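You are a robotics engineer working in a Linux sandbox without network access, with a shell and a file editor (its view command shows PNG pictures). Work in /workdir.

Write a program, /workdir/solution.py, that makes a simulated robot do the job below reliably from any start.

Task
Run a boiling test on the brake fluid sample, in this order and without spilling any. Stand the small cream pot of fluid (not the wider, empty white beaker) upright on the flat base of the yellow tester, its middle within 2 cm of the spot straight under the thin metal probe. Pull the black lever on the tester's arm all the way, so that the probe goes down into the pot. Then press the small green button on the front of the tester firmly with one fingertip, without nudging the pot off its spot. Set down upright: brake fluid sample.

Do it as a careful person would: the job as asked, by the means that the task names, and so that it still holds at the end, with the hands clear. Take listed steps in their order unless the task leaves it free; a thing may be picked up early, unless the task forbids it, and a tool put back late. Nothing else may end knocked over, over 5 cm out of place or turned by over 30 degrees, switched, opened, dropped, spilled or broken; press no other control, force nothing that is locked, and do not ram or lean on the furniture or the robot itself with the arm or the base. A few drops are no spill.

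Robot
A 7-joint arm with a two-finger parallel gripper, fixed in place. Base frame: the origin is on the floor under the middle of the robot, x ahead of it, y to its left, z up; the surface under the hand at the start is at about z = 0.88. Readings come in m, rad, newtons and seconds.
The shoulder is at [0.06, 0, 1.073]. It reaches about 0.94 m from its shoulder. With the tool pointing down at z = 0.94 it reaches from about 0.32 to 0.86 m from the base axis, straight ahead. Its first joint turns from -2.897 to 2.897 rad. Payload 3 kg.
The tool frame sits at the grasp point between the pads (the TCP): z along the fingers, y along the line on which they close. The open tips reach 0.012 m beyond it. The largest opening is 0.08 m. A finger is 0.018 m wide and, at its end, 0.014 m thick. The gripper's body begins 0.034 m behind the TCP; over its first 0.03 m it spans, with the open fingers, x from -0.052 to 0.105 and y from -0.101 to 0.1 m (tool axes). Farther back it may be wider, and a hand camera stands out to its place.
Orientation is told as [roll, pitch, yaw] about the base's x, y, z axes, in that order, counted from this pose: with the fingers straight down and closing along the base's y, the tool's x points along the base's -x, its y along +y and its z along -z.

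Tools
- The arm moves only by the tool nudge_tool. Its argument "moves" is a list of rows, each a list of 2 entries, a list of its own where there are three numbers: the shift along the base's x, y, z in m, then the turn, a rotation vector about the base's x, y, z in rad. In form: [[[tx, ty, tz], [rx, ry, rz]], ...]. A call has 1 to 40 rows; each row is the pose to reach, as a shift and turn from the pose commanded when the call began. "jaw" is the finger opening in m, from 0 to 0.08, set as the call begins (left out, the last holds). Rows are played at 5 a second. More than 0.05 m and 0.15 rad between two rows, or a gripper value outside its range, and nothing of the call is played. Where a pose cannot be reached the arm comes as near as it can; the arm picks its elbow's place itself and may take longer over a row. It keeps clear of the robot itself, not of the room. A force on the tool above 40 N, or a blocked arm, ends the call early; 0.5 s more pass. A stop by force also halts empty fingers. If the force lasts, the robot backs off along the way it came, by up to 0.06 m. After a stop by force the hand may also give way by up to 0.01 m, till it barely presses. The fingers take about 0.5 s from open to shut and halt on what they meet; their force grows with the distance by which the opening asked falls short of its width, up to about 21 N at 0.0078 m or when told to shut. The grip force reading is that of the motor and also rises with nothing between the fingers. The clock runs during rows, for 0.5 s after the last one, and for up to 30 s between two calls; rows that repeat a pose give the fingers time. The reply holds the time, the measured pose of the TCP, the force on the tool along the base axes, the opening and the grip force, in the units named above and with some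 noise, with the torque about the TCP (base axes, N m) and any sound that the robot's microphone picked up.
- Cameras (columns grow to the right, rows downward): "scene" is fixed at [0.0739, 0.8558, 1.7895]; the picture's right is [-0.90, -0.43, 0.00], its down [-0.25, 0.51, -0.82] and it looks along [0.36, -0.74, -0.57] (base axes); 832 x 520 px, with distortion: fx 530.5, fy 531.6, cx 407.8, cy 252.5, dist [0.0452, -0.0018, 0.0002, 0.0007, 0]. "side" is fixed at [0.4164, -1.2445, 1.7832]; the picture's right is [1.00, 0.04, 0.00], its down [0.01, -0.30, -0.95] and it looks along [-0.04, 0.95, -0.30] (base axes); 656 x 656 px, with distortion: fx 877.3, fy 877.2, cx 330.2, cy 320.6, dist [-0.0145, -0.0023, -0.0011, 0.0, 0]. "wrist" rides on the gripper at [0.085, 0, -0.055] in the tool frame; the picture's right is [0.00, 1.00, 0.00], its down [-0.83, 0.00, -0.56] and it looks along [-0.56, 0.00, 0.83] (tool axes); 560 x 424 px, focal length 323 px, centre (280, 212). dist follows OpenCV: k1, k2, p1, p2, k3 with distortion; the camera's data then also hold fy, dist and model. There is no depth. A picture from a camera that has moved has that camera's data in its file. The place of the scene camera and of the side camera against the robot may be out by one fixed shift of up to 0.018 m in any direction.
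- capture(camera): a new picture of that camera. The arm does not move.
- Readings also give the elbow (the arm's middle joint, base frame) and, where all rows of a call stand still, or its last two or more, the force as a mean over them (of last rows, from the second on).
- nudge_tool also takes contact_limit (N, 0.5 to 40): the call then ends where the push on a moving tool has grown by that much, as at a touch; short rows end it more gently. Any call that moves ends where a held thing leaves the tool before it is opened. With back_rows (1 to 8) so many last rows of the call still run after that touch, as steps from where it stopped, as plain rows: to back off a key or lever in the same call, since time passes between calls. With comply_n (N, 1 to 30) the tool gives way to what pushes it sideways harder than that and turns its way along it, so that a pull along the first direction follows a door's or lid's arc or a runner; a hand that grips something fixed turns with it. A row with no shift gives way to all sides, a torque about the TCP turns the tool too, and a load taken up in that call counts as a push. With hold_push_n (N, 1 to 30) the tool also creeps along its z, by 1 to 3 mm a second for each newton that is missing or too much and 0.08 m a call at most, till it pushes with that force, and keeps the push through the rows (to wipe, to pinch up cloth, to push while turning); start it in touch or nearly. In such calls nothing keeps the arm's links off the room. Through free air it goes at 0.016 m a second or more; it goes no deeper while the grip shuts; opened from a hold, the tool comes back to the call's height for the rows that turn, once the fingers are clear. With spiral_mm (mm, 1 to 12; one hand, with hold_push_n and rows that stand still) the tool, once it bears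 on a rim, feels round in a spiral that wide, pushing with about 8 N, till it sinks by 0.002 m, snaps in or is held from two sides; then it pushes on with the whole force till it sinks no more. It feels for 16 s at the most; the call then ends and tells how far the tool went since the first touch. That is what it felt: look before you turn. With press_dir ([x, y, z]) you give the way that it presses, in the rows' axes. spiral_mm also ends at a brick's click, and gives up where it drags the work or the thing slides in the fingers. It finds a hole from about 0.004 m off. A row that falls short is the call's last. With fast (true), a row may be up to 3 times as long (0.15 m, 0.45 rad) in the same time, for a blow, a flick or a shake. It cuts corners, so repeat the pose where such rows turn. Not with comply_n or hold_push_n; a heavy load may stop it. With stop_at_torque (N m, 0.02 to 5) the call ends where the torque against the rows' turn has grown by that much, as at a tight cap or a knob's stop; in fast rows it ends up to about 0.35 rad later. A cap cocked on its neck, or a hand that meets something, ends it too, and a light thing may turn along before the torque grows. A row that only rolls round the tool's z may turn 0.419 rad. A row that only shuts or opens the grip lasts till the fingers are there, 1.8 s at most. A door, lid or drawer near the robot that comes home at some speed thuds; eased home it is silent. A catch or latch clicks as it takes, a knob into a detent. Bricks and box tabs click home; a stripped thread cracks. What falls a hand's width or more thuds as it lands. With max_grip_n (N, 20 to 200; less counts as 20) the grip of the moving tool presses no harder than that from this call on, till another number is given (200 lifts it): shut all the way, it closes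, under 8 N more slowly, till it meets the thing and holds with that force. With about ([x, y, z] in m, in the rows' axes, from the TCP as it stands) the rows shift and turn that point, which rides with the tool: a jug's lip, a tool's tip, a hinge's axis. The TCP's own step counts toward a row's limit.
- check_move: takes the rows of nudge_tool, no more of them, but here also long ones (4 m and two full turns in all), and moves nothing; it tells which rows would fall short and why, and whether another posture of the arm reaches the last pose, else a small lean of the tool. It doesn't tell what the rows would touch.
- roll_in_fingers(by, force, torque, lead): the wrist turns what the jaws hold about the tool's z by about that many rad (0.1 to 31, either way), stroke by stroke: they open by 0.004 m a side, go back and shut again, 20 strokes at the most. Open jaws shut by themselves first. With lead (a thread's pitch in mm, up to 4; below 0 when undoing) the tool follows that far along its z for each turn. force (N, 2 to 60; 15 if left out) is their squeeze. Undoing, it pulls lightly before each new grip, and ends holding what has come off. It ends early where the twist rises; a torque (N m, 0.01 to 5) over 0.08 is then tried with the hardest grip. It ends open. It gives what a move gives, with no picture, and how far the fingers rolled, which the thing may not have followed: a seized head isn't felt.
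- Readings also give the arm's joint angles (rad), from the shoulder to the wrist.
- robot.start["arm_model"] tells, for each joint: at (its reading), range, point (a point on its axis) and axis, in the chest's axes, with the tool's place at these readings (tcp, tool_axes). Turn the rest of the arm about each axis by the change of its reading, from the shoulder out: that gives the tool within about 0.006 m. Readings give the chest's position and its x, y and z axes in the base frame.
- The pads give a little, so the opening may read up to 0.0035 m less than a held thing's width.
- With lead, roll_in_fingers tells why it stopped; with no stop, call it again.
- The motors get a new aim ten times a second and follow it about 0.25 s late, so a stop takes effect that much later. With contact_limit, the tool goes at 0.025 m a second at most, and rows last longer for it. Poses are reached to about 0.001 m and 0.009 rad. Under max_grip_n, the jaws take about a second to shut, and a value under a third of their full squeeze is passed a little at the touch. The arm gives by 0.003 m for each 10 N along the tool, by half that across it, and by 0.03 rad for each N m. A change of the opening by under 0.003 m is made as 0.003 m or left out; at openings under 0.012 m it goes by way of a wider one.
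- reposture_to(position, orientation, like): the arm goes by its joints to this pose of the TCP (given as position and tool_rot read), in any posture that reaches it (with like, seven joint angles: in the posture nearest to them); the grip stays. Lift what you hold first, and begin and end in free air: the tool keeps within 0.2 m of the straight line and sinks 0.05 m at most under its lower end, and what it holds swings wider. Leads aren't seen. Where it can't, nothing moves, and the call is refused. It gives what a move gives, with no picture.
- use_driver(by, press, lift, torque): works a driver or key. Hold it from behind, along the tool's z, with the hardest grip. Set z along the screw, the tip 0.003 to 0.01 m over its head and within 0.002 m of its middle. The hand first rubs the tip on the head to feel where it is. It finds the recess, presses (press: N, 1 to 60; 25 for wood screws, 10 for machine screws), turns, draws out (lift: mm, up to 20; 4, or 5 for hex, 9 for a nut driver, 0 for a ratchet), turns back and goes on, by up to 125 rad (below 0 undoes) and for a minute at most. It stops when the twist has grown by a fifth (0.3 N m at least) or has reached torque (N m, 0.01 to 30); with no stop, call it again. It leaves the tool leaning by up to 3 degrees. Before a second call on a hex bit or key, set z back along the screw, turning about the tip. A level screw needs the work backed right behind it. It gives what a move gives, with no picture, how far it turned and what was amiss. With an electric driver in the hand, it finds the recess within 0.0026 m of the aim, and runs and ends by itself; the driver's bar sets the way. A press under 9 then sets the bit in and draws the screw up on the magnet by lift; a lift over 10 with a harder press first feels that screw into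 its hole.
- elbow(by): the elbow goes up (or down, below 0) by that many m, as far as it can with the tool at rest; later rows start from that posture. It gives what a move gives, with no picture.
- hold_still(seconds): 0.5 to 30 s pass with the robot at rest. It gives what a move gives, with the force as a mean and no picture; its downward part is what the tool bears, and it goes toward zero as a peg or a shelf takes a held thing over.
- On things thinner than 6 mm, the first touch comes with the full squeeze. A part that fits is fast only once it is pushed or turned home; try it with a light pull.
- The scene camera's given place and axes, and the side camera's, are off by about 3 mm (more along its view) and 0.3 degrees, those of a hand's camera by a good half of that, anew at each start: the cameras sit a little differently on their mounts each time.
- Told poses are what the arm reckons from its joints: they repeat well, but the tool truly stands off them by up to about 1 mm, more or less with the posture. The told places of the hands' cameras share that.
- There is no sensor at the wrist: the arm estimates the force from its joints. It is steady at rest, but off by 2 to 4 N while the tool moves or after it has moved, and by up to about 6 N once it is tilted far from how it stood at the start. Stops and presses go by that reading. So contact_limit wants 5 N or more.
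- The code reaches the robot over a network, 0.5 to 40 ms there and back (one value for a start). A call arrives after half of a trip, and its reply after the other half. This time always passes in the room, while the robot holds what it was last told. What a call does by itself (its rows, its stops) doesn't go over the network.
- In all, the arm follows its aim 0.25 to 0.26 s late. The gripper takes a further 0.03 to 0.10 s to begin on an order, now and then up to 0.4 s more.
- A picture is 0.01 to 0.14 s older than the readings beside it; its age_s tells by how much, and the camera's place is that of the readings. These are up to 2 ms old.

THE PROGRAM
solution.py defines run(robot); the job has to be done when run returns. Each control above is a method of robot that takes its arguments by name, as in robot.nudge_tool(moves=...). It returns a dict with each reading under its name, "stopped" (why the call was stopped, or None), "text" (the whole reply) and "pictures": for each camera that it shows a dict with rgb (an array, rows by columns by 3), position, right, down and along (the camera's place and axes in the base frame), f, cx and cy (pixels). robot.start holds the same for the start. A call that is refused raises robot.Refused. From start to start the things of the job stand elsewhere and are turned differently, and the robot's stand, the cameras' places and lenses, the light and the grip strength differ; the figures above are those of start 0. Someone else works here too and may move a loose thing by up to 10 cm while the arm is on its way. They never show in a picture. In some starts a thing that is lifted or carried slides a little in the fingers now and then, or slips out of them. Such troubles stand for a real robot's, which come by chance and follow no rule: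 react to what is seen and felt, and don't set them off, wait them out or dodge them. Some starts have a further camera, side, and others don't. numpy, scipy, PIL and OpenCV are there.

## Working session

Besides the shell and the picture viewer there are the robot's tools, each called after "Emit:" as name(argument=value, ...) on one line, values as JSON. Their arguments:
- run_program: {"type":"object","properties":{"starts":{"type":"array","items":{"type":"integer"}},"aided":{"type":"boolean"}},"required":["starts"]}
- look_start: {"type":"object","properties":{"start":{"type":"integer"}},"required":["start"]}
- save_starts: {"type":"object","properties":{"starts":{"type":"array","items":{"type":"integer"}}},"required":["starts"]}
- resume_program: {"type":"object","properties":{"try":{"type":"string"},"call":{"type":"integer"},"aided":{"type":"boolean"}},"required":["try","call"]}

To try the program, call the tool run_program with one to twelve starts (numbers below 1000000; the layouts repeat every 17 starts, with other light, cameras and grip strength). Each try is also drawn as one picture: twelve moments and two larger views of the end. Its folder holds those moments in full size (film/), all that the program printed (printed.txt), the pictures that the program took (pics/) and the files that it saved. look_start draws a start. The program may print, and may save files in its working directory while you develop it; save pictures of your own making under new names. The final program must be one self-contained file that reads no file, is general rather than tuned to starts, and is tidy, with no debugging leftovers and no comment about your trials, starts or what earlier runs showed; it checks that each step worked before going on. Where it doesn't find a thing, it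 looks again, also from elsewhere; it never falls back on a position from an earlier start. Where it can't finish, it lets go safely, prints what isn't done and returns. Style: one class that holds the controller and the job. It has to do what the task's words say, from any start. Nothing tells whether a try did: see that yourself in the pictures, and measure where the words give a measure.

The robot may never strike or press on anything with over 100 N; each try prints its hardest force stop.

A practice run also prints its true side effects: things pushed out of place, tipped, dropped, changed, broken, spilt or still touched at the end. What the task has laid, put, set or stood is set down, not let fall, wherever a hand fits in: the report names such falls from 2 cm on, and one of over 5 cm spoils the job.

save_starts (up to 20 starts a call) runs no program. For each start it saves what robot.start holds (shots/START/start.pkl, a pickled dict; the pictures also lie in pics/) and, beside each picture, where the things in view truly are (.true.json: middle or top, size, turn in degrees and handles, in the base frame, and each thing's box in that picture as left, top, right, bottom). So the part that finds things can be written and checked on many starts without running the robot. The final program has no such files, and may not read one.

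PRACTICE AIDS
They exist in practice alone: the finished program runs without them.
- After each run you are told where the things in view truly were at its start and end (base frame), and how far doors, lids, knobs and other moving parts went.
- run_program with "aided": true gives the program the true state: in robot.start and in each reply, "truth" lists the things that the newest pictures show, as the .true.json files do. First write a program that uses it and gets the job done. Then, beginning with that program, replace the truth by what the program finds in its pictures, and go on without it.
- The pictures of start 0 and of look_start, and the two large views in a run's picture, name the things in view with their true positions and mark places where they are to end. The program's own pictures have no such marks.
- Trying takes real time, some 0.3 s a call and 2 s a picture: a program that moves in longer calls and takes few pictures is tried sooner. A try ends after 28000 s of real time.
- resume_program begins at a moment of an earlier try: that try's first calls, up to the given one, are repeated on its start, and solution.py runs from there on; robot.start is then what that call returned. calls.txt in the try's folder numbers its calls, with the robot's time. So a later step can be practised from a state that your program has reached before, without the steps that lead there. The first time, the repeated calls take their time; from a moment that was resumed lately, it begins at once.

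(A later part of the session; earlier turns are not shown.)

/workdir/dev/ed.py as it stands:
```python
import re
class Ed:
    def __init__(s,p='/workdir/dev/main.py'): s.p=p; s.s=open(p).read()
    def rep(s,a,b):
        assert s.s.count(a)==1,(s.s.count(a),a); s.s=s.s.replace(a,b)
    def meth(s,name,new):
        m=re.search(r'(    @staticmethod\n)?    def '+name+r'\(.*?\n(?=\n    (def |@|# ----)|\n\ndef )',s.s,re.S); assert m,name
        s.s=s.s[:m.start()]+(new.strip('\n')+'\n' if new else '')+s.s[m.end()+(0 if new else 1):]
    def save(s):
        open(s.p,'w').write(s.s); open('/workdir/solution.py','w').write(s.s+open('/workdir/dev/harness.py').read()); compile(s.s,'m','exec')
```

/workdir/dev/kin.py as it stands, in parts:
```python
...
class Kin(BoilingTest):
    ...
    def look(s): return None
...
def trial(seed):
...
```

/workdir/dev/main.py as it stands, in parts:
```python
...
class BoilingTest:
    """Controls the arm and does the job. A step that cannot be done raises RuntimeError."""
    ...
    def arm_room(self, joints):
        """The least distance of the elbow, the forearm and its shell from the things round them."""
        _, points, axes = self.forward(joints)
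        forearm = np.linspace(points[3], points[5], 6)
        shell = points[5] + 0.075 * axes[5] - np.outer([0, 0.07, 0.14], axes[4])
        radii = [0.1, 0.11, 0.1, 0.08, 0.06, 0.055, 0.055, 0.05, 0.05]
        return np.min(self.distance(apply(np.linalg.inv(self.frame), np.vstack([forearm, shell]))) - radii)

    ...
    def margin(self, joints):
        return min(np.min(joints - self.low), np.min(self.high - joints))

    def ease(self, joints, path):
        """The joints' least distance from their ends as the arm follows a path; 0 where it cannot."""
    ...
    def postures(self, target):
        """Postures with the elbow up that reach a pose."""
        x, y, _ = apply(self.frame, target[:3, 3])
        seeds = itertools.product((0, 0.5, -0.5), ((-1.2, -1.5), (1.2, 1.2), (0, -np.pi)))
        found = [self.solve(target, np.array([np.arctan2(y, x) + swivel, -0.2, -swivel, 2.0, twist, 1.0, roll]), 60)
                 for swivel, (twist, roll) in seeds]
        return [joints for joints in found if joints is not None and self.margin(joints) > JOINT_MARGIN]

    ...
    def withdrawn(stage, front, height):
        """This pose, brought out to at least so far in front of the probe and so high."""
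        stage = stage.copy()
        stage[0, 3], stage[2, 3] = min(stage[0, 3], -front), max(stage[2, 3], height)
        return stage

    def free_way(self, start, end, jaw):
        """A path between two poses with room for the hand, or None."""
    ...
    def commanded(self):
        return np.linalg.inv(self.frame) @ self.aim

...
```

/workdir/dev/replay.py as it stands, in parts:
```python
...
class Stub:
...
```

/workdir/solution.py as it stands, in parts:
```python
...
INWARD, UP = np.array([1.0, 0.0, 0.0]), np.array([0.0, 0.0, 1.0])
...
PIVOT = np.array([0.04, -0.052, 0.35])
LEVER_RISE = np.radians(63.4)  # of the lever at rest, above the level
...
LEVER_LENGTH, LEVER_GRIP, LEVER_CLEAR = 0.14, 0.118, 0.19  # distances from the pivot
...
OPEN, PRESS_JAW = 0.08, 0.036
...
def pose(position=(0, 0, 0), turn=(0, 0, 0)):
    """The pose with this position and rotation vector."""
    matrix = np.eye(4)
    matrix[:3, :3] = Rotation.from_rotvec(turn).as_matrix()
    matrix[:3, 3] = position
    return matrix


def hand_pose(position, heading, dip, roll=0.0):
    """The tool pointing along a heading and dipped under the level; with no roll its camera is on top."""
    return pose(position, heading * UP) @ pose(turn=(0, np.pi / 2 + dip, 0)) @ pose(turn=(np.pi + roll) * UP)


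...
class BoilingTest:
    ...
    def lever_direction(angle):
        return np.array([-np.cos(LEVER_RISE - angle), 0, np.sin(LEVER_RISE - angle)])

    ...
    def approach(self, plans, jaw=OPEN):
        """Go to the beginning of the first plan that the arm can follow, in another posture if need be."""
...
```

```bash
cd /workdir && cat > dev/which.py <<'E'
import sys; sys.path.insert(0,'/workdir/dev'); sys.argv=['x','1','0.011']
import kin
from kin import *
oa=Kin.approach
LOG=[]
def ap(s,plans,jaw=OPEN):
    r0=s.rep; d=oa(s,[((k,p[0]),p[1]) for k,p in enumerate(plans)],jaw); LOG.append('%s%d%s'%(sys._getframe(1).f_code.co_name[0],d[0],'R' if s.rep>r0 else '')); return d[1]
Kin.approach=ap
def t(i):
    LOG.clear(); r=trial(i); return i,r[0],' '.join(LOG)
from multiprocessing import Pool
for r in Pool(2).imap(t,range(17)): print(*r)
E
python dev/which.py
python - <<'E'
import sys; sys.path.insert(0,'/workdir/dev')
from ed import Ed
e=Ed()
e.rep("LEVER_LENGTH, LEVER_GRIP, LEVER_CLEAR = 0.14, 0.118, 0.19  # distances from the pivot\n","LEVER_LENGTH, LEVER_GRIP = 0.14, 0.118  # distances from the pivot\nLEVER_CLEAR = 0.072  # so far back from its grip the hand is clear of the lever\n")
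e.s=e.s.replace(", LEVER_CLEAR, hold)",", hold, LEVER_CLEAR)").replace(", LEVER_GRIP, hold)",", hold)")
e.meth('lever_pose','''
    def lever_pose(self, angle, hold, back=0.0):
        """The hand at the lever's handle, pointing at the pivot, then turned by `hold` and drawn back."""
        grip = hand_pose(PIVOT + LEVER_GRIP * self.lever_direction(angle), 0, LEVER_RISE - angle)
        return grip @ hold @ pose(-back * UP)
''')
e.meth('view_from','''
    def view_from(self, position, dip_degrees):
        """Take a picture with the hand at this place, or else as little round the probe from it as the arm needs."""
        view = hand_pose(position, 0, np.radians(dip_degrees))
        self.approach([(None, [pose(turn=turn * UP) @ view]) for turn in np.radians([0, 15, -15, 30, -30, 45, -45])])
        return self.look()
''')
e.save()
E
cp dev/main_v2.py solution.py
python dev/which.py
time timeout 400 python dev/kin.py 21,23,32,38,40,43,46,51,55,61,62,72,74,85,91,96,102,106,114,117,118,119,123,128,135,136 0.04 R
```

```text
0 True v0 v0 v0 t0 t0 v0 t0 v0 v0
1 True v0 v0R v0 t0 t0 v0 t0 v0 v0
2 True v0 v0 v0 t0 t0 v0 t0 v0 v0
3 True v0 v0 v0 t0 t0 v0 t0 v0 v0
4 True v0 v0 v0 t0 t0 v0 t0 v0 v0
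5 True v0 v0 v0 t0 t0 v0 t0 v0 v0
6 True v0 v0 v0 v0 t0 t0 v0 v0 t0 v0 v0
7 True v0 v0 v0 t0 t0 v0 t0 v0 v0
8 True v0 v0 v0 v0 t0 t0 v0 v0 t0 v0 v0
9 True v0 v0 v0 t0 t0 v0 t0 v0 v0
10 True v0 v0 v0 t0 t0 v0 t0 v0 v0
11 True v0 v0 v0 v0 t0 t0 v0 v0 t0 v0 v0
12 True v0 v0 v0 t0 t5 v0 t0 v0 v0
13 True v0 v0 v0 v0 t0 t0 v0 v0 t0 v0 v0
14 True v0 v0 v0 t0 t0 t0 v0 t0 v0 v0
15 True v0 v0 v0 t0 t0 v0 t0 v0 v0
16 True v0 v0 v0 t0 t0 v0 t0 v0 v0multiprocessing.pool.RemoteTraceback: 
"""
Traceback (most recent call last):
  File "/workdir/dev/which.py", line 10, in t
    LOG.clear(); r=trial(i); return i,r[0],' '.join(LOG)
                   ~~~~~^^^
  File "/workdir/dev/kin.py", line 52, in trial
    j.travel([j.lever_pose(a,LEVER_GRIP,hold) for a in np.linspace(0,LEVER_TRAVEL,9)]+[j.lever_pose(LEVER_TRAVEL,LEVER_CLEAR,hold)]); j.lever=LEVER_TRAVEL
              ~~~~~~~~~~~~^^^^^^^^^^^^^^^^^^^
  File "/workdir/dev/main.py", line 420, in lever_pose
    return grip @ hold @ pose(-back * UP)
           ~~~~~^~~~~~
ValueError: matmul: Input operand 1 does not have enough dimensions (has 0, gufunc core with signature (n?,k),(k,m?)->(n?,m?) requires 1)
"""

The above exception was the direct cause of the following exception:

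Traceback (most recent call last):
  File "/workdir/dev/which.py", line 12, in <module>
    for r in Pool(2).imap(t,range(17)): print(*r)
             ~~~~~~~~~~~~^^^^^^^^^^^^^
ValueError: matmul: Input operand 1 does not have enough dimensions (has 0, gufunc core with signature (n?,k),(k,m?)->(n?,m?) requires 1)
multiprocessing.pool.RemoteTraceback: 
"""
Traceback (most recent call last):
  File "/workdir/dev/kin.py", line 52, in trial
    j.travel([j.lever_pose(a,LEVER_GRIP,hold) for a in np.linspace(0,LEVER_TRAVEL,9)]+[j.lever_pose(LEVER_TRAVEL,LEVER_CLEAR,hold)]); j.lever=LEVER_TRAVEL
              ~~~~~~~~~~~~^^^^^^^^^^^^^^^^^^^
  File "/workdir/dev/main.py", line 420, in lever_pose
    return grip @ hold @ pose(-back * UP)
           ~~~~~^~~~~~
ValueError: matmul: Input operand 1 does not have enough dimensions (has 0, gufunc core with signature (n?,k),(k,m?)->(n?,m?) requires 1)
"""

The above exception was the direct cause of the following exception:

Traceback (most recent call last):
  File "/workdir/dev/kin.py", line 62, in <module>
    for r in Pool(os.cpu_count()).imap(trial,IDS,1):
             ~~~~~~~~~~~~~~~~~~~~~~~~~^^^^^^^^^^^^^
ValueError: matmul: Input operand 1 does not have enough dimensions (has 0, gufunc core with signature (n?,k),(k,m?)->(n?,m?) requires 1)

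real	0m4.142s
user	0m6.801s
sys	0m0.544s
```

```bash
cd /workdir && sed -i 's/j.lever_pose(a,LEVER_GRIP,hold)/j.lever_pose(a,hold)/; s/j.lever_pose(LEVER_TRAVEL,LEVER_CLEAR,hold)/j.lever_pose(LEVER_TRAVEL,hold,LEVER_CLEAR)/' dev/kin.py && python dev/which.py; time timeout 400 python dev/kin.py 21,23,32,38,40,43,46,51,55,61,62,72,74,85,91,96,102,106,114,117,118,119,123,128,135,136 0.04 R; grep -n "lever_pose" dev/main.py dev/harness.py
```

```text
0 True v0 v0 v0 t0 t0 v0 t0 v0 v0
1 True v0 v0R v0 t0 t0 v0 t0 v0 v0
2 True v0 v0 v0 t0 t0 v0 t0 v0 v0
3 True v0 v0 v0 t0 t0 v0 t0 v0 v0
4 True v0 v0 v0 t0 t0 v0 t0 v0 v0
5 True v0 v0 v0 t0 t0 v0 t0 v0 v0
6 True v0 v0 v0 v0 t0 t0 v0 v0 t0 v0 v0
7 True v0 v0 v0 t0 t0 v0 t0 v0 v0
8 True v0 v0 v0 v0 t0 t0 v0 v0 t0 v0 v0
9 True v0 v0 v0 t0 t0 v0 t0 v0 v0
10 True v0 v0 v0 t0 t0 v0 t0 v0 v0
11 True v0 v0 v0 v0 t0 t0 v0 v0 t0 v0 v0
12 True v0 v0 v0 t0 t5 v0 t0 v0 v0
13 True v0 v0 v0 v0 t0 t0 v0 v0 t0 v0 v0
14 True v0 v0 v0 t0 t0 t0 v0 t0 v0 v0
15 True v0 v0 v0 t0 t0 v0 t0 v0 v0
16 True v0 v0 v0 t0 t0 v0 t0 v0 v0
38 ([-0.61, 0.56], -90) [-0.168  0.182] [-0.179  0.352] lever the arm finds no clear way None 0.171
40 ([-0.78, 0.25], 45) [-0.174  0.207] [-0.215  0.41 ] carry2 the arm finds no clear way 63 0.207
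46 ([-0.61, 0.56], -90) [-0.221 -0.041] [-0.211  0.248] lever the arm finds no clear way None 0.289
55 ([-0.59, 0.58], -90) [-0.147  0.205] [-0.179  0.352] lever the arm finds no clear way None 0.151
85 ([-0.66, 0.49], 0) [-0.23   0.233] [-0.21   0.424] lever the arm finds no clear way None 0.192
91 ([-0.71, 0.44], 0) [-0.211 -0.006] [-0.219  0.335] lever the arm finds no clear way None 0.341
106 ([-0.76, -0.23], 0) [-0.205  0.179] [-0.212  0.319] lever the arm was held up on its way (None) None 0.141
114 ([-0.65, 0.51], -90) [-0.213 -0.021] [-0.211  0.298] lever the arm finds no clear way None 0.319
118 ([-0.74, 0.04], -45) [-0.116  0.164] [-0.179  0.352] view the arm finds no clear way None 0.198
135 ([-0.65, 0.48], -45) [-0.15  0.18] [-0.197  0.346] carry1 the arm was held up on its way (None) 234 0.173
Counter({(1, 1): 8, (1, 2): 4, (1, 0): 3, (2, 1): 1}) 3.1924540996551514 16 26
dev/main.py:279:            self.travel([self.lever_pose(self.lever, hold, LEVER_CLEAR)])
dev/main.py:281:            if self.move([self.lever_pose(self.lever, hold)], step=0.005, contact_limit=8):
dev/main.py:285:                self.move([self.lever_pose(self.lever, hold)] * 3, jaw=OPEN)
dev/main.py:286:            self.travel([self.lever_pose(self.lever, hold, LEVER_CLEAR)], step=0.015)
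dev/main.py:295:        arc = [self.lever_pose(part, hold) for part in np.linspace(self.lever, angle, 30)[1:]]
dev/main.py:303:            if not self.move([self.lever_pose(angle, hold)]):
dev/main.py:406:            arc = [self.lever_pose(angle, hold) for angle in np.linspace(self.lever, LEVER_TRAVEL + 0.1, 9)]
dev/main.py:407:            before, after = (self.lever_pose(angle, hold, LEVER_CLEAR) for angle in (self.lever, LEVER_TRAVEL))
dev/main.py:417:    def lever_pose(self, angle, hold, back=0.0):
real	1m18.524s
user	2m30.974s
sys	0m2.035s
```

```bash
cd /workdir && cat > /tmp/d.py <<'E'
import sys; sys.path.insert(0,'/workdir/dev'); ids=[int(x) for x in sys.argv[1:]]; sys.argv=['x','1','0.04','R']
import kin, traceback
from kin import *
oa=Kin.approach
def ap(s,plans,jaw=OPEN):
    r0=s.rep; print(sys._getframe(1).f_code.co_name,'from',s.commanded()[:3,3].round(2),s.q.round(2),'to',plans[0][1][0][:3,3].round(2),end=' ')
    try: d=oa(s,[((k,p[0]),p[1]) for k,p in enumerate(plans)],jaw)
    except RuntimeError:
        print('FAIL at',s.commanded()[:3,3].round(2),s.q.round(2),'rep',s.rep-r0)
        for _,path in plans[:7]:
            gate=s.withdrawn(path[0],0.3,0.4); way=s.free_way(gate,path[0],OPEN)
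            print('   ',bool(way),[round(s.ease(p,way+path[1:]),2) for p in s.postures(gate)] if way else None,'direct',[(round(s.margin(p),2),round(s.arm_room(p),3)) for p in s.postures(path[0])])
        raise
    print('->',d[0],'R' if s.rep>r0 else ''); return d[1]
Kin.approach=ap
for i in ids: print(trial(i)); print()
E
python /tmp/d.py 118 106 135 2>&1 | sed 's/np.float64//g'; python - <<'E'
import sys; sys.path.insert(0,'/workdir/dev')
from replay import *
j=BoilingTest(Stub(0)); print(j.low,j.high)
E
```

```text
view_from from [-0.4   0.02  0.6 ] [ 0.89 -0.59  0.    1.57 -0.03  1.96  0.14] to [-0.28  0.    0.24] -> 0 
view_from from [-0.28  0.    0.24] [ 0.36 -0.79  0.57  2.78  2.65  0.24  0.86] to [-0.12  0.    0.2 ] -> 0 
view_from from [-0.13  0.    0.2 ] [ 0.14  0.02  0.74  2.06  2.76 -0.21  0.43] to [-0.3   0.    0.42] FAIL at [-0.13  0.    0.2 ] [ 0.14  0.02  0.74  2.06  2.76 -0.21  0.43] rep 0
    True [(0.46), (0.43), (0.49), (0.44), (0.45), (0.17)] direct [((0.46), (0.419)), ((0.43), (0.427)), ((0.49), (0.414)), ((0.44), (0.422)), ((0.45), (0.422)), ((0.17), (0.427))]
    True [(0.5), (0.5), (0.2), (0.41)] direct [((0.49), (0.413)), ((0.53), (0.412)), ((0.19), (0.414)), ((0.4), (0.414))]
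    True [(0.54), (0.5), (0.57), (0.53), (0.51), (0.5)] direct [((0.55), (0.418)), ((0.52), (0.429)), ((0.59), (0.41)), ((0.54), (0.42)), ((0.53), (0.424)), ((0.52), (0.434))]
    True [(0.11), (0.26), (0.2), (0.1), (0.38)] direct [((0.25), (0.352)), ((0.2), (0.402)), ((0.1), (0.361)), ((0.38), (0.346))]
    True [(0.72), (0.69), (0.75), (0.71), (0.69), (0.67)] direct [((0.79), (0.412)), ((0.76), (0.416)), ((0.82), (0.408)), ((0.79), (0.412)), ((0.76), (0.415)), ((0.74), (0.421))]
    True [(0.51), (0.44), (0.57)] direct [((0.51), (0.328)), ((0.44), (0.332)), ((0.56), (0.326))]
    True [(0.97), (0.95), (0.99), (0.97), (0.95), (0.92)] direct [((1.14), (0.399)), ((1.13), (0.401)), ((1.08), (0.398)), ((1.15), (0.399)), ((1.13), (0.401)), ((1.11), (0.406))]
(False, ([-0.74, 0.04], -45), array([-0.116,  0.164]), array([-0.179,  0.352]), 'view', 'the arm finds no clear way', None, 0.198)

view_from from [-0.43 -0.14  0.6 ] [ 1.18 -0.71 -0.3   1.57 -0.36  2.06  0.45] to [-0.28  0.    0.24] -> 0 
view_from from [-0.28  0.    0.24] [ 1.45 -0.71 -0.75  2.73 -2.04  1.03 -1.13] to [-0.12  0.    0.2 ] -> 0 
view_from from [-0.12  0.    0.2 ] [ 1.99 -0.24 -1.58  2.22 -1.55  0.46 -1.53] to [-0.3   0.    0.42] -> 0 
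trial from [-0.3   0.    0.42] [ 1.46 -0.81 -0.52  2.32 -1.15  1.21 -1.9 ] to [-0.23  0.18  0.12] -> 0 
trial from [-0.07  0.    0.18] [ 1.26  0.3  -0.95  2.02 -2.33  0.29 -0.44] to [-0.05 -0.05  0.52] -> 0 
(False, ([-0.76, -0.23], 0), array([-0.205,  0.179]), array([-0.212,  0.319]), 'lever', 'the arm was held up on its way (None)', None, 0.141)

view_from from [-0.37  0.29  0.6 ] [ 0.83 -0.67 -0.22  1.58 -0.25  2.01  0.32] to [-0.28  0.    0.24] -> 0 
view_from from [-0.28  0.    0.24] [ 0.89 -0.43 -1.17  2.38  1.28  0.73  1.05] to [-0.12  0.    0.2 ] -> 0 
view_from from [-0.12  0.    0.2 ] [ 1.09  0.33 -1.23  2.04  1.45  0.9   1.36] to [-0.3   0.    0.42] -> 1 
trial from [-0.29 -0.08  0.42] [ 0.68  0.24 -1.34  1.54  1.07  1.65  1.46] to [-0.17  0.18  0.12] FAIL at [-0.17  0.18  0.16] [ 1.71 -1.42 -1.32  2.7   0.9  -0.58  1.05] rep 0
    True [0.0, (0.33), 0.0, (0.31), 0.0, (0.32)] direct [((0.42), (0.197)), ((0.43), (0.2)), ((0.41), (0.195))]
    True [0.0, (0.27), 0.0, (0.31), 0.0, (0.12)] direct [((0.42), (0.197)), ((0.43), (0.2)), ((0.41), (0.195))]
    True [0.0, (0.33), 0.0, (0.31), 0.0, (0.32)] direct [((0.42), (0.197)), ((0.43), (0.2)), ((0.41), (0.195))]
    True [0.0, (0.31), 0.0, (0.25), 0.0, (0.29)] direct [((0.41), (0.191)), ((0.42), (0.195)), ((0.39), (0.187))]
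    True [0.0, (0.25), 0.0, (0.25), 0.0, (0.06)] direct [((0.41), (0.191)), ((0.42), (0.195)), ((0.39), (0.187))]
    True [0.0, (0.31), 0.0, (0.25), 0.0, (0.29)] direct [((0.41), (0.191)), ((0.42), (0.195)), ((0.39), (0.187))]
    True [(0.37), (0.35), (0.37)] direct [((0.44), (0.205)), ((0.45), (0.206)), ((0.44), (0.204))]
(False, ([-0.65, 0.48], -45), array([-0.15,  0.18]), array([-0.197,  0.346]), 'carry1', 'the arm was held up on its way (None)', 234, 0.173)

[-2.8623 -1.7279 -2.8623  0.1047 -2.8623 -0.576  -3.6477] [2.8623 1.7279 2.8623 3.0369 2.8623 3.1241 2.0769]
```

```bash
cd /workdir && cat dev/harness.py; cat dev/summ.py
```

```text
# ---------------- development harness (logging only)
import time as _time, json as _json
class _Spy:
    def __init__(s, robot):
        s._r=robot; s.start=robot.start; s.Refused=robot.Refused; s.job=None; s.T=None; s.tr={}
        s.log=open('log.txt','w'); s.npic=0; s.meta=[]
        s._truth(robot.start)
    def w(s,*a): print(*a,file=s.log,flush=True)
    def _truth(s,r):
        s.now={t['name']:t for t in r.get('truth') or []}; s.tr.update(s.now)
        if s.T is None and 'brake fluid tester seat' in s.tr:
            t=s.tr['brake fluid tester seat']; s.T=pose((*t['top'][:2],0.88),np.radians(t['yaw']+90)*UP)
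    def __getattr__(s,name):
        f=getattr(s._r,name)
        def call(**kw):
            import sys
            fr=sys._getframe(1); chain=[]
            while fr and fr.f_code.co_name!='run':
                if fr.f_code.co_name not in('move','wrapped'): chain.append(fr.f_code.co_name)
                fr=fr.f_back
            try: r=f(**kw)
            except s.Refused as e:
                s.w('REFUSED',name,e); raise
            s._truth(r); who='<'.join(chain[:3]); rd=lambda v,n=4: np.round(v,n).tolist()
            if name=='check_move':
                if 'every row' not in r['text']: s.w('  check',r['text'][:200])
            elif name=='capture': s.npic+=1; s.w('  capture',s.npic,who); s.meta.append(dict(who=who,frame=s.job.frame.tolist(),truth=s.now)); _json.dump(s.meta,open('meta.json','w'))
            else:
                Ti=np.linalg.inv(s.T if s.T is not None else s.job.frame)
                extra=[l for l in r['text'].split('chest axes')[-1].split('\n')[1:]]
                p=s.now.get('brake fluid sample pot'); l=s.now.get('brake fluid tester probe lever')
                s.w(r['clock'],name[:5],who,len(kw.get('moves',[])),{k:v for k,v in kw.items() if k in('jaw','contact_limit')},'p',rd(apply(Ti,r['position'])),'F',r['contact_force'],'w',r['gripper_width'],'q',rd(r['joint angles'],2),
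                    *(['pot',rd(apply(Ti,p['centre']),3),p['tilt']] if p else []),*(['lev',l['now']] if l and l['now'] else []),*extra)
            return r
        return call
def run(robot):
    spy=_Spy(robot); job=BoilingTest(spy); spy.job=job
    np.set_printoptions(precision=4,suppress=True,linewidth=200)
    g=globals(); oc=g['climb']; peaks=[]
    def cl(*a,**k):
        r=oc(*a,**k); peaks.append(r[0]); return r
    g['climb']=cl; counts={}
    def wrap(n):
        f=getattr(job,n)
        def wrapped(*a,**k):
            peaks.clear(); counts[n]=counts.get(n,0)+1; r=f(*a,**k)
            if n=='fit_tester':
                e=np.linalg.inv(spy.T)@job.frame if spy.T is not None else job.frame
                spy.w('  fit',r,e[:2,3],round(np.degrees(np.arctan2(e[1,0],e[0,0])),2))
            elif n=='track_lever': spy.w('  lever seen',np.degrees(job.lever))
            elif n=='find_rim': spy.w('  rim',r[0],r[1] and round(r[1],4),round(float(max(peaks)),2) if peaks else None)
            else: spy.w('  ',n,r)
            return r
        setattr(job,n,wrapped)
    for n in ('fit_tester','find_rim','track_lever','lamp_lit','pick_pot','carry_pot','survey','reposture','beaker_moved'): wrap(n)
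    job.run()
    print({k:v for k,v in counts.items() if k in('pick_pot','reposture')})
import sys,glob,re,numpy as np
for d in sorted(glob.glob('/workdir/runs/%s_start*'%sys.argv[1]),key=lambda d:int(d.split('start')[-1])):
    L=open(d+'/log.txt').read().split('\n')
    fit=[l for l in L if l.startswith('  fit')]
    rims=[l for l in L if l.startswith('  rim')]
    pos=[float(l.split()[-1]) for l in rims if 'None' not in l]; neg=[float(l.split()[-1]) for l in rims if 'None None' in l]
    F=lambda l: np.array(eval(re.search(r' F (\[.*?\])',l).group(1)))
    g=[l for l in L if 'grip<pull_lever' in l]; sw=[l for l in L if ' swing_lever' in l]
    lev=[round(float(l.split()[2]),1) for l in L if 'lever seen' in l]
    st=[l.split()[2].split('<')[0]+':'+re.search(r'stopped in row \d+: ([^;]*)',l).group(1)[:40] for l in L if 'stopped in row' in l and not re.search(r' (touch_down<set_pot|press_button )',l)]
    low=[('stopped' in l) for l in L if ' touch_down<set_pot' in l]
    print(d.split('start')[-1],'fit',len(fit),fit[-1][11:] if fit else '','rim+',min(pos) if pos else None,'rim-',max(neg) if neg else None,
      'gripF',[round(float(np.linalg.norm(F(l)))) for l in g],'w',[re.search(r' w (\S+)',l).group(1) for l in g],'swingF',[round(float(np.linalg.norm(F(l)))) for l in (sw[:1]+sw[-1:])],len(sw),'lev',lev,'btnF',[round(float(np.linalg.norm(F(l)))) for l in L if 'nudge press_button' in l][-2:],'td',len(low),'' if all(low) else 'NOTOUCH',st or '',
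      'heard',[re.search(r'heard: (\w+)',l).group(1) for l in L if 'heard' in l],[l for l in L if 'REFUSED' in l] or '')
```

```bash
cd /workdir && cat > dev/force.py <<'E'

_oa=BoilingTest.approach
def _ap(s,plans,jaw=OPEN):
    import sys
    who=sys._getframe(1).f_code.co_name; h=int(np.asarray(s.robot.start['pictures']['wrist']['rgb']).sum())
    left=np.linalg.inv(s.frame)[1,3]>0
    if who=='view_from':
        k=[1,3,5,2][h%4]; k={1:2,3:4,5:6,2:1}[k] if left else k
        plans=[plans[k]]+plans
        if not hasattr(s,'_said'): s._said=1; print('orbit',[0,15,-15,30,-30,45,-45][k])
    if who=='pull_lever':
        want=np.radians([35,50,20][h//4%3])*(-1 if left else 1); lean=lambda p: np.arctan2(-p[0][1,2],p[0][2,2])
        lean=lambda p: np.arcsin(p[1][1][1,2])
        plans=sorted(plans[::1 if h//12%2 else -1],key=lambda p: round(abs(lean(p)-want),3))
        d=_oa(s,[(p,p[1]) for p in plans],jaw); print('lean',round(np.degrees(lean(d))),'cam y',d[1][1][1,0].round(2)); return d[0]
    return _oa(s,plans,jaw)
BoilingTest.approach=_ap
E
cat dev/main.py dev/harness.py dev/force.py > solution.py
```

```text
(no output)
```

Emit:
run_program(starts=[12,29,46,63,0,1,5,7,8,14], aided=true)

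```text
start 12: the program ran to its end; ended at 113 s after 65 calls; force stops 0; side effects: none; picture: runs/015_start12/film.png
truly, at the start (base frame, m): brake fluid sample pot middle [0.534, 0.35, 0.908], turned -75.0 degrees; brake fluid tester seat top [0.5, 0.58, 0.97], turned 0.0 degrees; brake fluid tester probe lever middle [0.552, 0.591, 1.288], turned to 0.0 degrees (shut 0.0, open 75.0); brake fluid tester start button middle [0.585, 0.45, 0.935], slid to -0.0 (shut 0.0, open 0.004); sealed antifreeze bottle middle [0.121, 0.736, 1.585], turned 1.0 degrees
truly, at the end (base frame, m): brake fluid sample pot middle [0.5, 0.582, 0.997], turned -74.0 degrees; brake fluid tester seat top [0.5, 0.58, 0.97], turned 0.0 degrees; brake fluid tester probe lever middle [0.552, 0.557, 1.217], turned to 74.5 degrees (shut 0.0, open 75.0); brake fluid tester start button middle [0.585, 0.45, 0.935], slid to -0.0 (shut 0.0, open 0.004); brake fluid tester probe middle [0.5, 0.58, 1.076], slid to 0.1213 (shut 0.0, open 0.122)
truly, parts that move: brake fluid tester probe lever turns from 0 (shut) to 75 (open) degrees: 0 at the start, 0 to 74.5 on the way, 74.5 at the end; brake fluid tester start button slides from 0 (shut) to 4 (open) mm: -0 at the start, -0 to 4 on the way, -0 at the end; brake fluid tester probe slides from 0 (shut) to 122 (open) mm: 0 at the start, 0 to 121.3 on the way, 121.3 at the end
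orbit -15
lean -20 cam y 0.94
Done: the pot stands under the lowered probe and the test has run.
{'pick_pot': 1}

start 29: the program ran to its end; ended at 156 s after 80 calls; force stops 0; side effects: fluid sample tipped; spilled 24 ml or g; spilled 24 ml, and the words allow no drop; fluid sample was dropped, not set down; something was spilt; picture: runs/015_start29/film.png
truly, at the start (base frame, m): brake fluid sample pot middle [0.534, 0.35, 0.908], turned -75.0 degrees; brake fluid tester seat top [0.5, 0.58, 0.97], turned 0.0 degrees; brake fluid tester probe lever middle [0.552, 0.591, 1.288], turned to 0.0 degrees (shut 0.0, open 75.0); brake fluid tester start button middle [0.585, 0.45, 0.935], slid to -0.0 (shut 0.0, open 0.004); sealed antifreeze bottle middle [0.121, 0.736, 1.585], turned 1.0 degrees; contact spray can middle [0.0, 0.742, 1.602], turned -14.0 degrees
truly, at the end (base frame, m): brake fluid sample pot middle [0.558, 0.348, 0.904], turned 165.0 degrees; brake fluid tester seat top [0.5, 0.58, 0.97], turned 0.0 degrees; brake fluid tester probe lever middle [0.552, 0.591, 1.288], turned to 0.0 degrees (shut 0.0, open 75.0); brake fluid tester start button middle [0.585, 0.45, 0.935], slid to -0.0 (shut 0.0, open 0.004); brake fluid tester probe middle [0.5, 0.58, 1.197], slid to 0.0 (shut 0.0, open 0.122); sample beaker middle [0.252, 0.37, 0.91], turned 90.0 degrees
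truly, parts that move: brake fluid tester probe lever turns from 0 (shut) to 75 (open) degrees: 0 at the start, 0 to 0 on the way, 0 at the end; brake fluid tester start button slides from 0 (shut) to 4 (open) mm: -0 at the start, -0 to -0 on the way, -0 at the end; brake fluid tester probe slides from 0 (shut) to 122 (open) mm: 0 at the start, 0 to 0 on the way, 0 at the end
orbit -45
Stopped: no upright pot is to be seen. Not done: stand the pot under the probe; pull the lever; start the test with the button.
{'pick_pot': 4, 'reposture': 1}

start 46: the program ran to its end; ended at 115 s after 67 calls; force stops 0; side effects: none; picture: runs/015_start46/film.png
truly, at the start (base frame, m): brake fluid sample pot middle [0.534, 0.35, 0.908], turned -75.0 degrees; brake fluid tester seat top [0.5, 0.58, 0.97], turned 0.0 degrees; brake fluid tester probe lever middle [0.552, 0.591, 1.288], turned to 0.0 degrees (shut 0.0, open 75.0); brake fluid tester start button middle [0.585, 0.45, 0.935], slid to -0.0 (shut 0.0, open 0.004)
truly, at the end (base frame, m): brake fluid sample pot middle [0.502, 0.583, 0.997], turned -74.0 degrees; brake fluid tester seat top [0.5, 0.58, 0.97], turned 0.0 degrees; brake fluid tester probe lever middle [0.552, 0.557, 1.217], turned to 74.5 degrees (shut 0.0, open 75.0); brake fluid tester start button middle [0.585, 0.45, 0.935], slid to -0.0 (shut 0.0, open 0.004); brake fluid tester probe middle [0.5, 0.58, 1.076], slid to 0.1213 (shut 0.0, open 0.122)
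truly, parts that move: brake fluid tester probe lever turns from 0 (shut) to 75 (open) degrees: 0 at the start, 0 to 74.6 on the way, 74.5 at the end; brake fluid tester start button slides from 0 (shut) to 4 (open) mm: -0 at the start, -0 to 4 on the way, -0 at the end; brake fluid tester probe slides from 0 (shut) to 122 (open) mm: 0 at the start, 0 to 121.3 on the way, 121.3 at the end
orbit -30
lean -20 cam y 0.94
Done: the pot stands under the lowered probe and the test has run.
{'pick_pot': 1}

start 63: the program ran to its end; ended at 113 s after 65 calls; force stops 0; side effects: none; picture: runs/015_start63/film.png
truly, at the start (base frame, m): brake fluid sample pot middle [0.534, 0.35, 0.908], turned -75.0 degrees; brake fluid tester seat top [0.5, 0.58, 0.97], turned 0.0 degrees; brake fluid tester probe lever middle [0.552, 0.591, 1.288], turned to 0.0 degrees (shut 0.0, open 75.0); brake fluid tester start button middle [0.585, 0.45, 0.935], slid to -0.0 (shut 0.0, open 0.004)
truly, at the end (base frame, m): brake fluid sample pot middle [0.501, 0.581, 0.997], turned -75.0 degrees; brake fluid tester seat top [0.5, 0.58, 0.97], turned 0.0 degrees; brake fluid tester probe lever middle [0.552, 0.557, 1.217], turned to 74.5 degrees (shut 0.0, open 75.0); brake fluid tester start button middle [0.585, 0.45, 0.935], slid to -0.0 (shut 0.0, open 0.004); brake fluid tester probe middle [0.5, 0.58, 1.076], slid to 0.1212 (shut 0.0, open 0.122)
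truly, parts that move: brake fluid tester probe lever turns from 0 (shut) to 75 (open) degrees: 0 at the start, 0 to 74.5 on the way, 74.5 at the end; brake fluid tester start button slides from 0 (shut) to 4 (open) mm: -0 at the start, -0 to 4 on the way, -0 at the end; brake fluid tester probe slides from 0 (shut) to 122 (open) mm: 0 at the start, 0 to 121.2 on the way, 121.2 at the end
orbit -30
lean -20 cam y 0.94
Done: the pot stands under the lowered probe and the test has run.
{'pick_pot': 1}

start 0: the program ran to its end; ended at 124 s after 79 calls; force stops 0; side effects: none; picture: runs/015_start0/film.png
truly, at the start (base frame, m): brake fluid sample pot middle [0.37, 0.343, 0.908], turned 70.0 degrees; brake fluid tester seat top [0.58, 0.35, 0.97], turned -90.0 degrees; brake fluid tester probe lever middle [0.591, 0.298, 1.288], turned to 0.0 degrees (shut 0.0, open 75.0); brake fluid tester start button middle [0.45, 0.265, 0.935], slid to -0.0 (shut 0.0, open 0.004)
truly, at the end (base frame, m): brake fluid sample pot middle [0.581, 0.349, 0.997], turned 68.0 degrees; brake fluid tester seat top [0.58, 0.35, 0.97], turned -90.0 degrees; brake fluid tester probe lever middle [0.557, 0.298, 1.217], turned to 74.5 degrees (shut 0.0, open 75.0); brake fluid tester start button middle [0.45, 0.265, 0.935], slid to -0.0 (shut 0.0, open 0.004); brake fluid tester probe middle [0.58, 0.35, 1.076], slid to 0.1213 (shut 0.0, open 0.122)
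truly, parts that move: brake fluid tester probe lever turns from 0 (shut) to 75 (open) degrees: 0 at the start, 0 to 74.5 on the way, 74.5 at the end; brake fluid tester start button slides from 0 (shut) to 4 (open) mm: -0 at the start, -0 to 4 on the way, -0 at the end; brake fluid tester probe slides from 0 (shut) to 122 (open) mm: 0 at the start, 0 to 121.3 on the way, 121.3 at the end
orbit 45
lean 0 cam y -1.0
Done: the pot stands under the lowered probe and the test has run.
{'reposture': 6, 'pick_pot': 1}

start 1: the program ran to its end; ended at 156 s after 85 calls; force stops 0; side effects: none; picture: runs/015_start1/film.png
truly, at the start (base frame, m): brake fluid sample pot middle [0.666, -0.452, 0.908], turned -58.0 degrees; brake fluid tester seat top [0.45, -0.63, 0.97], turned 180.0 degrees; brake fluid tester probe lever middle [0.398, -0.641, 1.288], turned to 0.0 degrees (shut 0.0, open 75.0); brake fluid tester start button middle [0.365, -0.5, 0.935], slid to -0.0 (shut 0.0, open 0.004)
truly, at the end (base frame, m): brake fluid sample pot middle [0.451, -0.631, 0.997], turned -123.0 degrees; brake fluid tester seat top [0.45, -0.63, 0.97], turned 180.0 degrees; brake fluid tester probe lever middle [0.398, -0.607, 1.217], turned to 74.5 degrees (shut 0.0, open 75.0); brake fluid tester start button middle [0.365, -0.5, 0.935], slid to -0.0 (shut 0.0, open 0.004); brake fluid tester probe middle [0.45, -0.63, 1.076], slid to 0.1212 (shut 0.0, open 0.122)
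truly, parts that move: brake fluid tester probe lever turns from 0 (shut) to 75 (open) degrees: 0 at the start, 0 to 74.5 on the way, 74.5 at the end; brake fluid tester start button slides from 0 (shut) to 4 (open) mm: -0 at the start, -0 to 4 on the way, -0 at the end; brake fluid tester probe slides from 0 (shut) to 122 (open) mm: 0 at the start, 0 to 121.3 on the way, 121.2 at the end
orbit -15
lean 0 cam y -1.0
Done: the pot stands under the lowered probe and the test has run.
{'pick_pot': 2}

start 5: the program ran to its end; ended at 151 s after 86 calls; force stops 0; side effects: none; picture: runs/015_start5/film.png
truly, at the start (base frame, m): brake fluid sample pot middle [0.56, 0.007, 0.908], turned 8.0 degrees; brake fluid tester seat top [0.728, -0.163, 0.97], turned -135.0 degrees; brake fluid tester probe lever middle [0.699, -0.207, 1.288], turned to 0.0 degrees (shut 0.0, open 75.0); brake fluid tester start button middle [0.576, -0.131, 0.935], slid to -0.0 (shut 0.0, open 0.004)
truly, at the end (base frame, m): brake fluid sample pot middle [0.73, -0.162, 0.997], turned 11.0 degrees; brake fluid tester seat top [0.728, -0.163, 0.97], turned -135.0 degrees; brake fluid tester probe lever middle [0.675, -0.183, 1.217], turned to 74.5 degrees (shut 0.0, open 75.0); brake fluid tester start button middle [0.576, -0.131, 0.935], slid to -0.0 (shut 0.0, open 0.004); brake fluid tester probe middle [0.728, -0.163, 1.076], slid to 0.1213 (shut 0.0, open 0.122)
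truly, parts that move: brake fluid tester probe lever turns from 0 (shut) to 75 (open) degrees: 0 at the start, 0 to 74.5 on the way, 74.5 at the end; brake fluid tester start button slides from 0 (shut) to 4 (open) mm: -0 at the start, -0 to 4 on the way, -0 at the end; brake fluid tester probe slides from 0 (shut) to 122 (open) mm: 0 at the start, 0 to 121.3 on the way, 121.3 at the end
orbit 30
lean -20 cam y -0.94
Done: the pot stands under the lowered probe and the test has run.
{'reposture': 1, 'pick_pot': 2}

start 7: the program ran to its end; ended at 115 s after 67 calls; force stops 0; side effects: none; picture: runs/015_start7/film.png
truly, at the start (base frame, m): brake fluid sample pot middle [0.373, -0.477, 0.908], turned 68.0 degrees; brake fluid tester seat top [0.35, -0.63, 0.97], turned 180.0 degrees; brake fluid tester probe lever middle [0.298, -0.641, 1.288], turned to 0.0 degrees (shut 0.0, open 75.0); brake fluid tester start button middle [0.265, -0.5, 0.935], slid to -0.0 (shut 0.0, open 0.004)
truly, at the end (base frame, m): brake fluid sample pot middle [0.351, -0.631, 0.997], turned 68.0 degrees; brake fluid tester seat top [0.35, -0.63, 0.97], turned 180.0 degrees; brake fluid tester probe lever middle [0.298, -0.607, 1.217], turned to 74.5 degrees (shut 0.0, open 75.0); brake fluid tester start button middle [0.265, -0.5, 0.935], slid to -0.0 (shut 0.0, open 0.004); brake fluid tester probe middle [0.35, -0.63, 1.076], slid to 0.1212 (shut 0.0, open 0.122); sample beaker middle [0.579, -0.42, 0.91], turned -90.0 degrees
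truly, parts that move: brake fluid tester probe lever turns from 0 (shut) to 75 (open) degrees: 0 at the start, 0 to 74.5 on the way, 74.5 at the end; brake fluid tester start button slides from 0 (shut) to 4 (open) mm: -0 at the start, -0 to 4 on the way, -0 at the end; brake fluid tester probe slides from 0 (shut) to 122 (open) mm: 0 at the start, 0 to 121.2 on the way, 121.2 at the end
orbit 15
lean 0 cam y -1.0
Done: the pot stands under the lowered probe and the test has run.
{'pick_pot': 1}

start 8: the program ran to its end; ended at 125 s after 76 calls; force stops 0; side effects: none; picture: runs/015_start8/film.png
truly, at the start (base frame, m): brake fluid sample pot middle [0.477, 0.552, 0.908], turned 152.0 degrees; brake fluid tester seat top [0.73, 0.35, 0.97], turned -90.0 degrees; brake fluid tester probe lever middle [0.741, 0.298, 1.288], turned to 0.0 degrees (shut 0.0, open 75.0); brake fluid tester start button middle [0.6, 0.265, 0.935], slid to -0.0 (shut 0.0, open 0.004)
truly, at the end (base frame, m): brake fluid sample pot middle [0.73, 0.351, 0.997], turned 152.0 degrees; brake fluid tester seat top [0.73, 0.35, 0.97], turned -90.0 degrees; brake fluid tester probe lever middle [0.707, 0.298, 1.217], turned to 74.5 degrees (shut 0.0, open 75.0); brake fluid tester start button middle [0.6, 0.265, 0.935], slid to -0.0 (shut 0.0, open 0.004); brake fluid tester probe middle [0.73, 0.35, 1.076], slid to 0.1213 (shut 0.0, open 0.122)
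truly, parts that move: brake fluid tester probe lever turns from 0 (shut) to 75 (open) degrees: 0 at the start, 0 to 74.5 on the way, 74.5 at the end; brake fluid tester start button slides from 0 (shut) to 4 (open) mm: -0 at the start, -0 to 4 on the way, -0 at the end; brake fluid tester probe slides from 0 (shut) to 122 (open) mm: 0 at the start, 0 to 121.3 on the way, 121.3 at the end
orbit 15
lean 0 cam y -1.0
Done: the pot stands under the lowered probe and the test has run.
{'pick_pot': 1}

start 14: the program ran to its end; ended at 149 s after 88 calls; force stops 0; side effects: none; picture: runs/015_start14/film.png
truly, at the start (base frame, m): brake fluid sample pot middle [0.379, 0.616, 0.908], turned -175.0 degrees; brake fluid tester seat top [0.53, 0.55, 0.97], turned -90.0 degrees; brake fluid tester probe lever middle [0.541, 0.498, 1.288], turned to 0.0 degrees (shut 0.0, open 75.0); brake fluid tester start button middle [0.4, 0.465, 0.935], slid to -0.0 (shut 0.0, open 0.004)
truly, at the end (base frame, m): brake fluid sample pot middle [0.53, 0.549, 0.997], turned -174.0 degrees; brake fluid tester seat top [0.53, 0.55, 0.97], turned -90.0 degrees; brake fluid tester probe lever middle [0.507, 0.498, 1.217], turned to 74.5 degrees (shut 0.0, open 75.0); brake fluid tester start button middle [0.4, 0.465, 0.935], slid to -0.0 (shut 0.0, open 0.004); brake fluid tester probe middle [0.53, 0.55, 1.076], slid to 0.1213 (shut 0.0, open 0.122)
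truly, parts that move: brake fluid tester probe lever turns from 0 (shut) to 75 (open) degrees: 0 at the start, 0 to 74.5 on the way, 74.5 at the end; brake fluid tester start button slides from 0 (shut) to 4 (open) mm: -0 at the start, -0 to 4 on the way, -0 at the end; brake fluid tester probe slides from 0 (shut) to 122 (open) mm: 0 at the start, 0 to 121.3 on the way, 121.3 at the end
orbit 30
lean 20 cam y -0.94
Done: the pot stands under the lowered probe and the test has run.
{'pick_pot': 2, 'reposture': 1}
```

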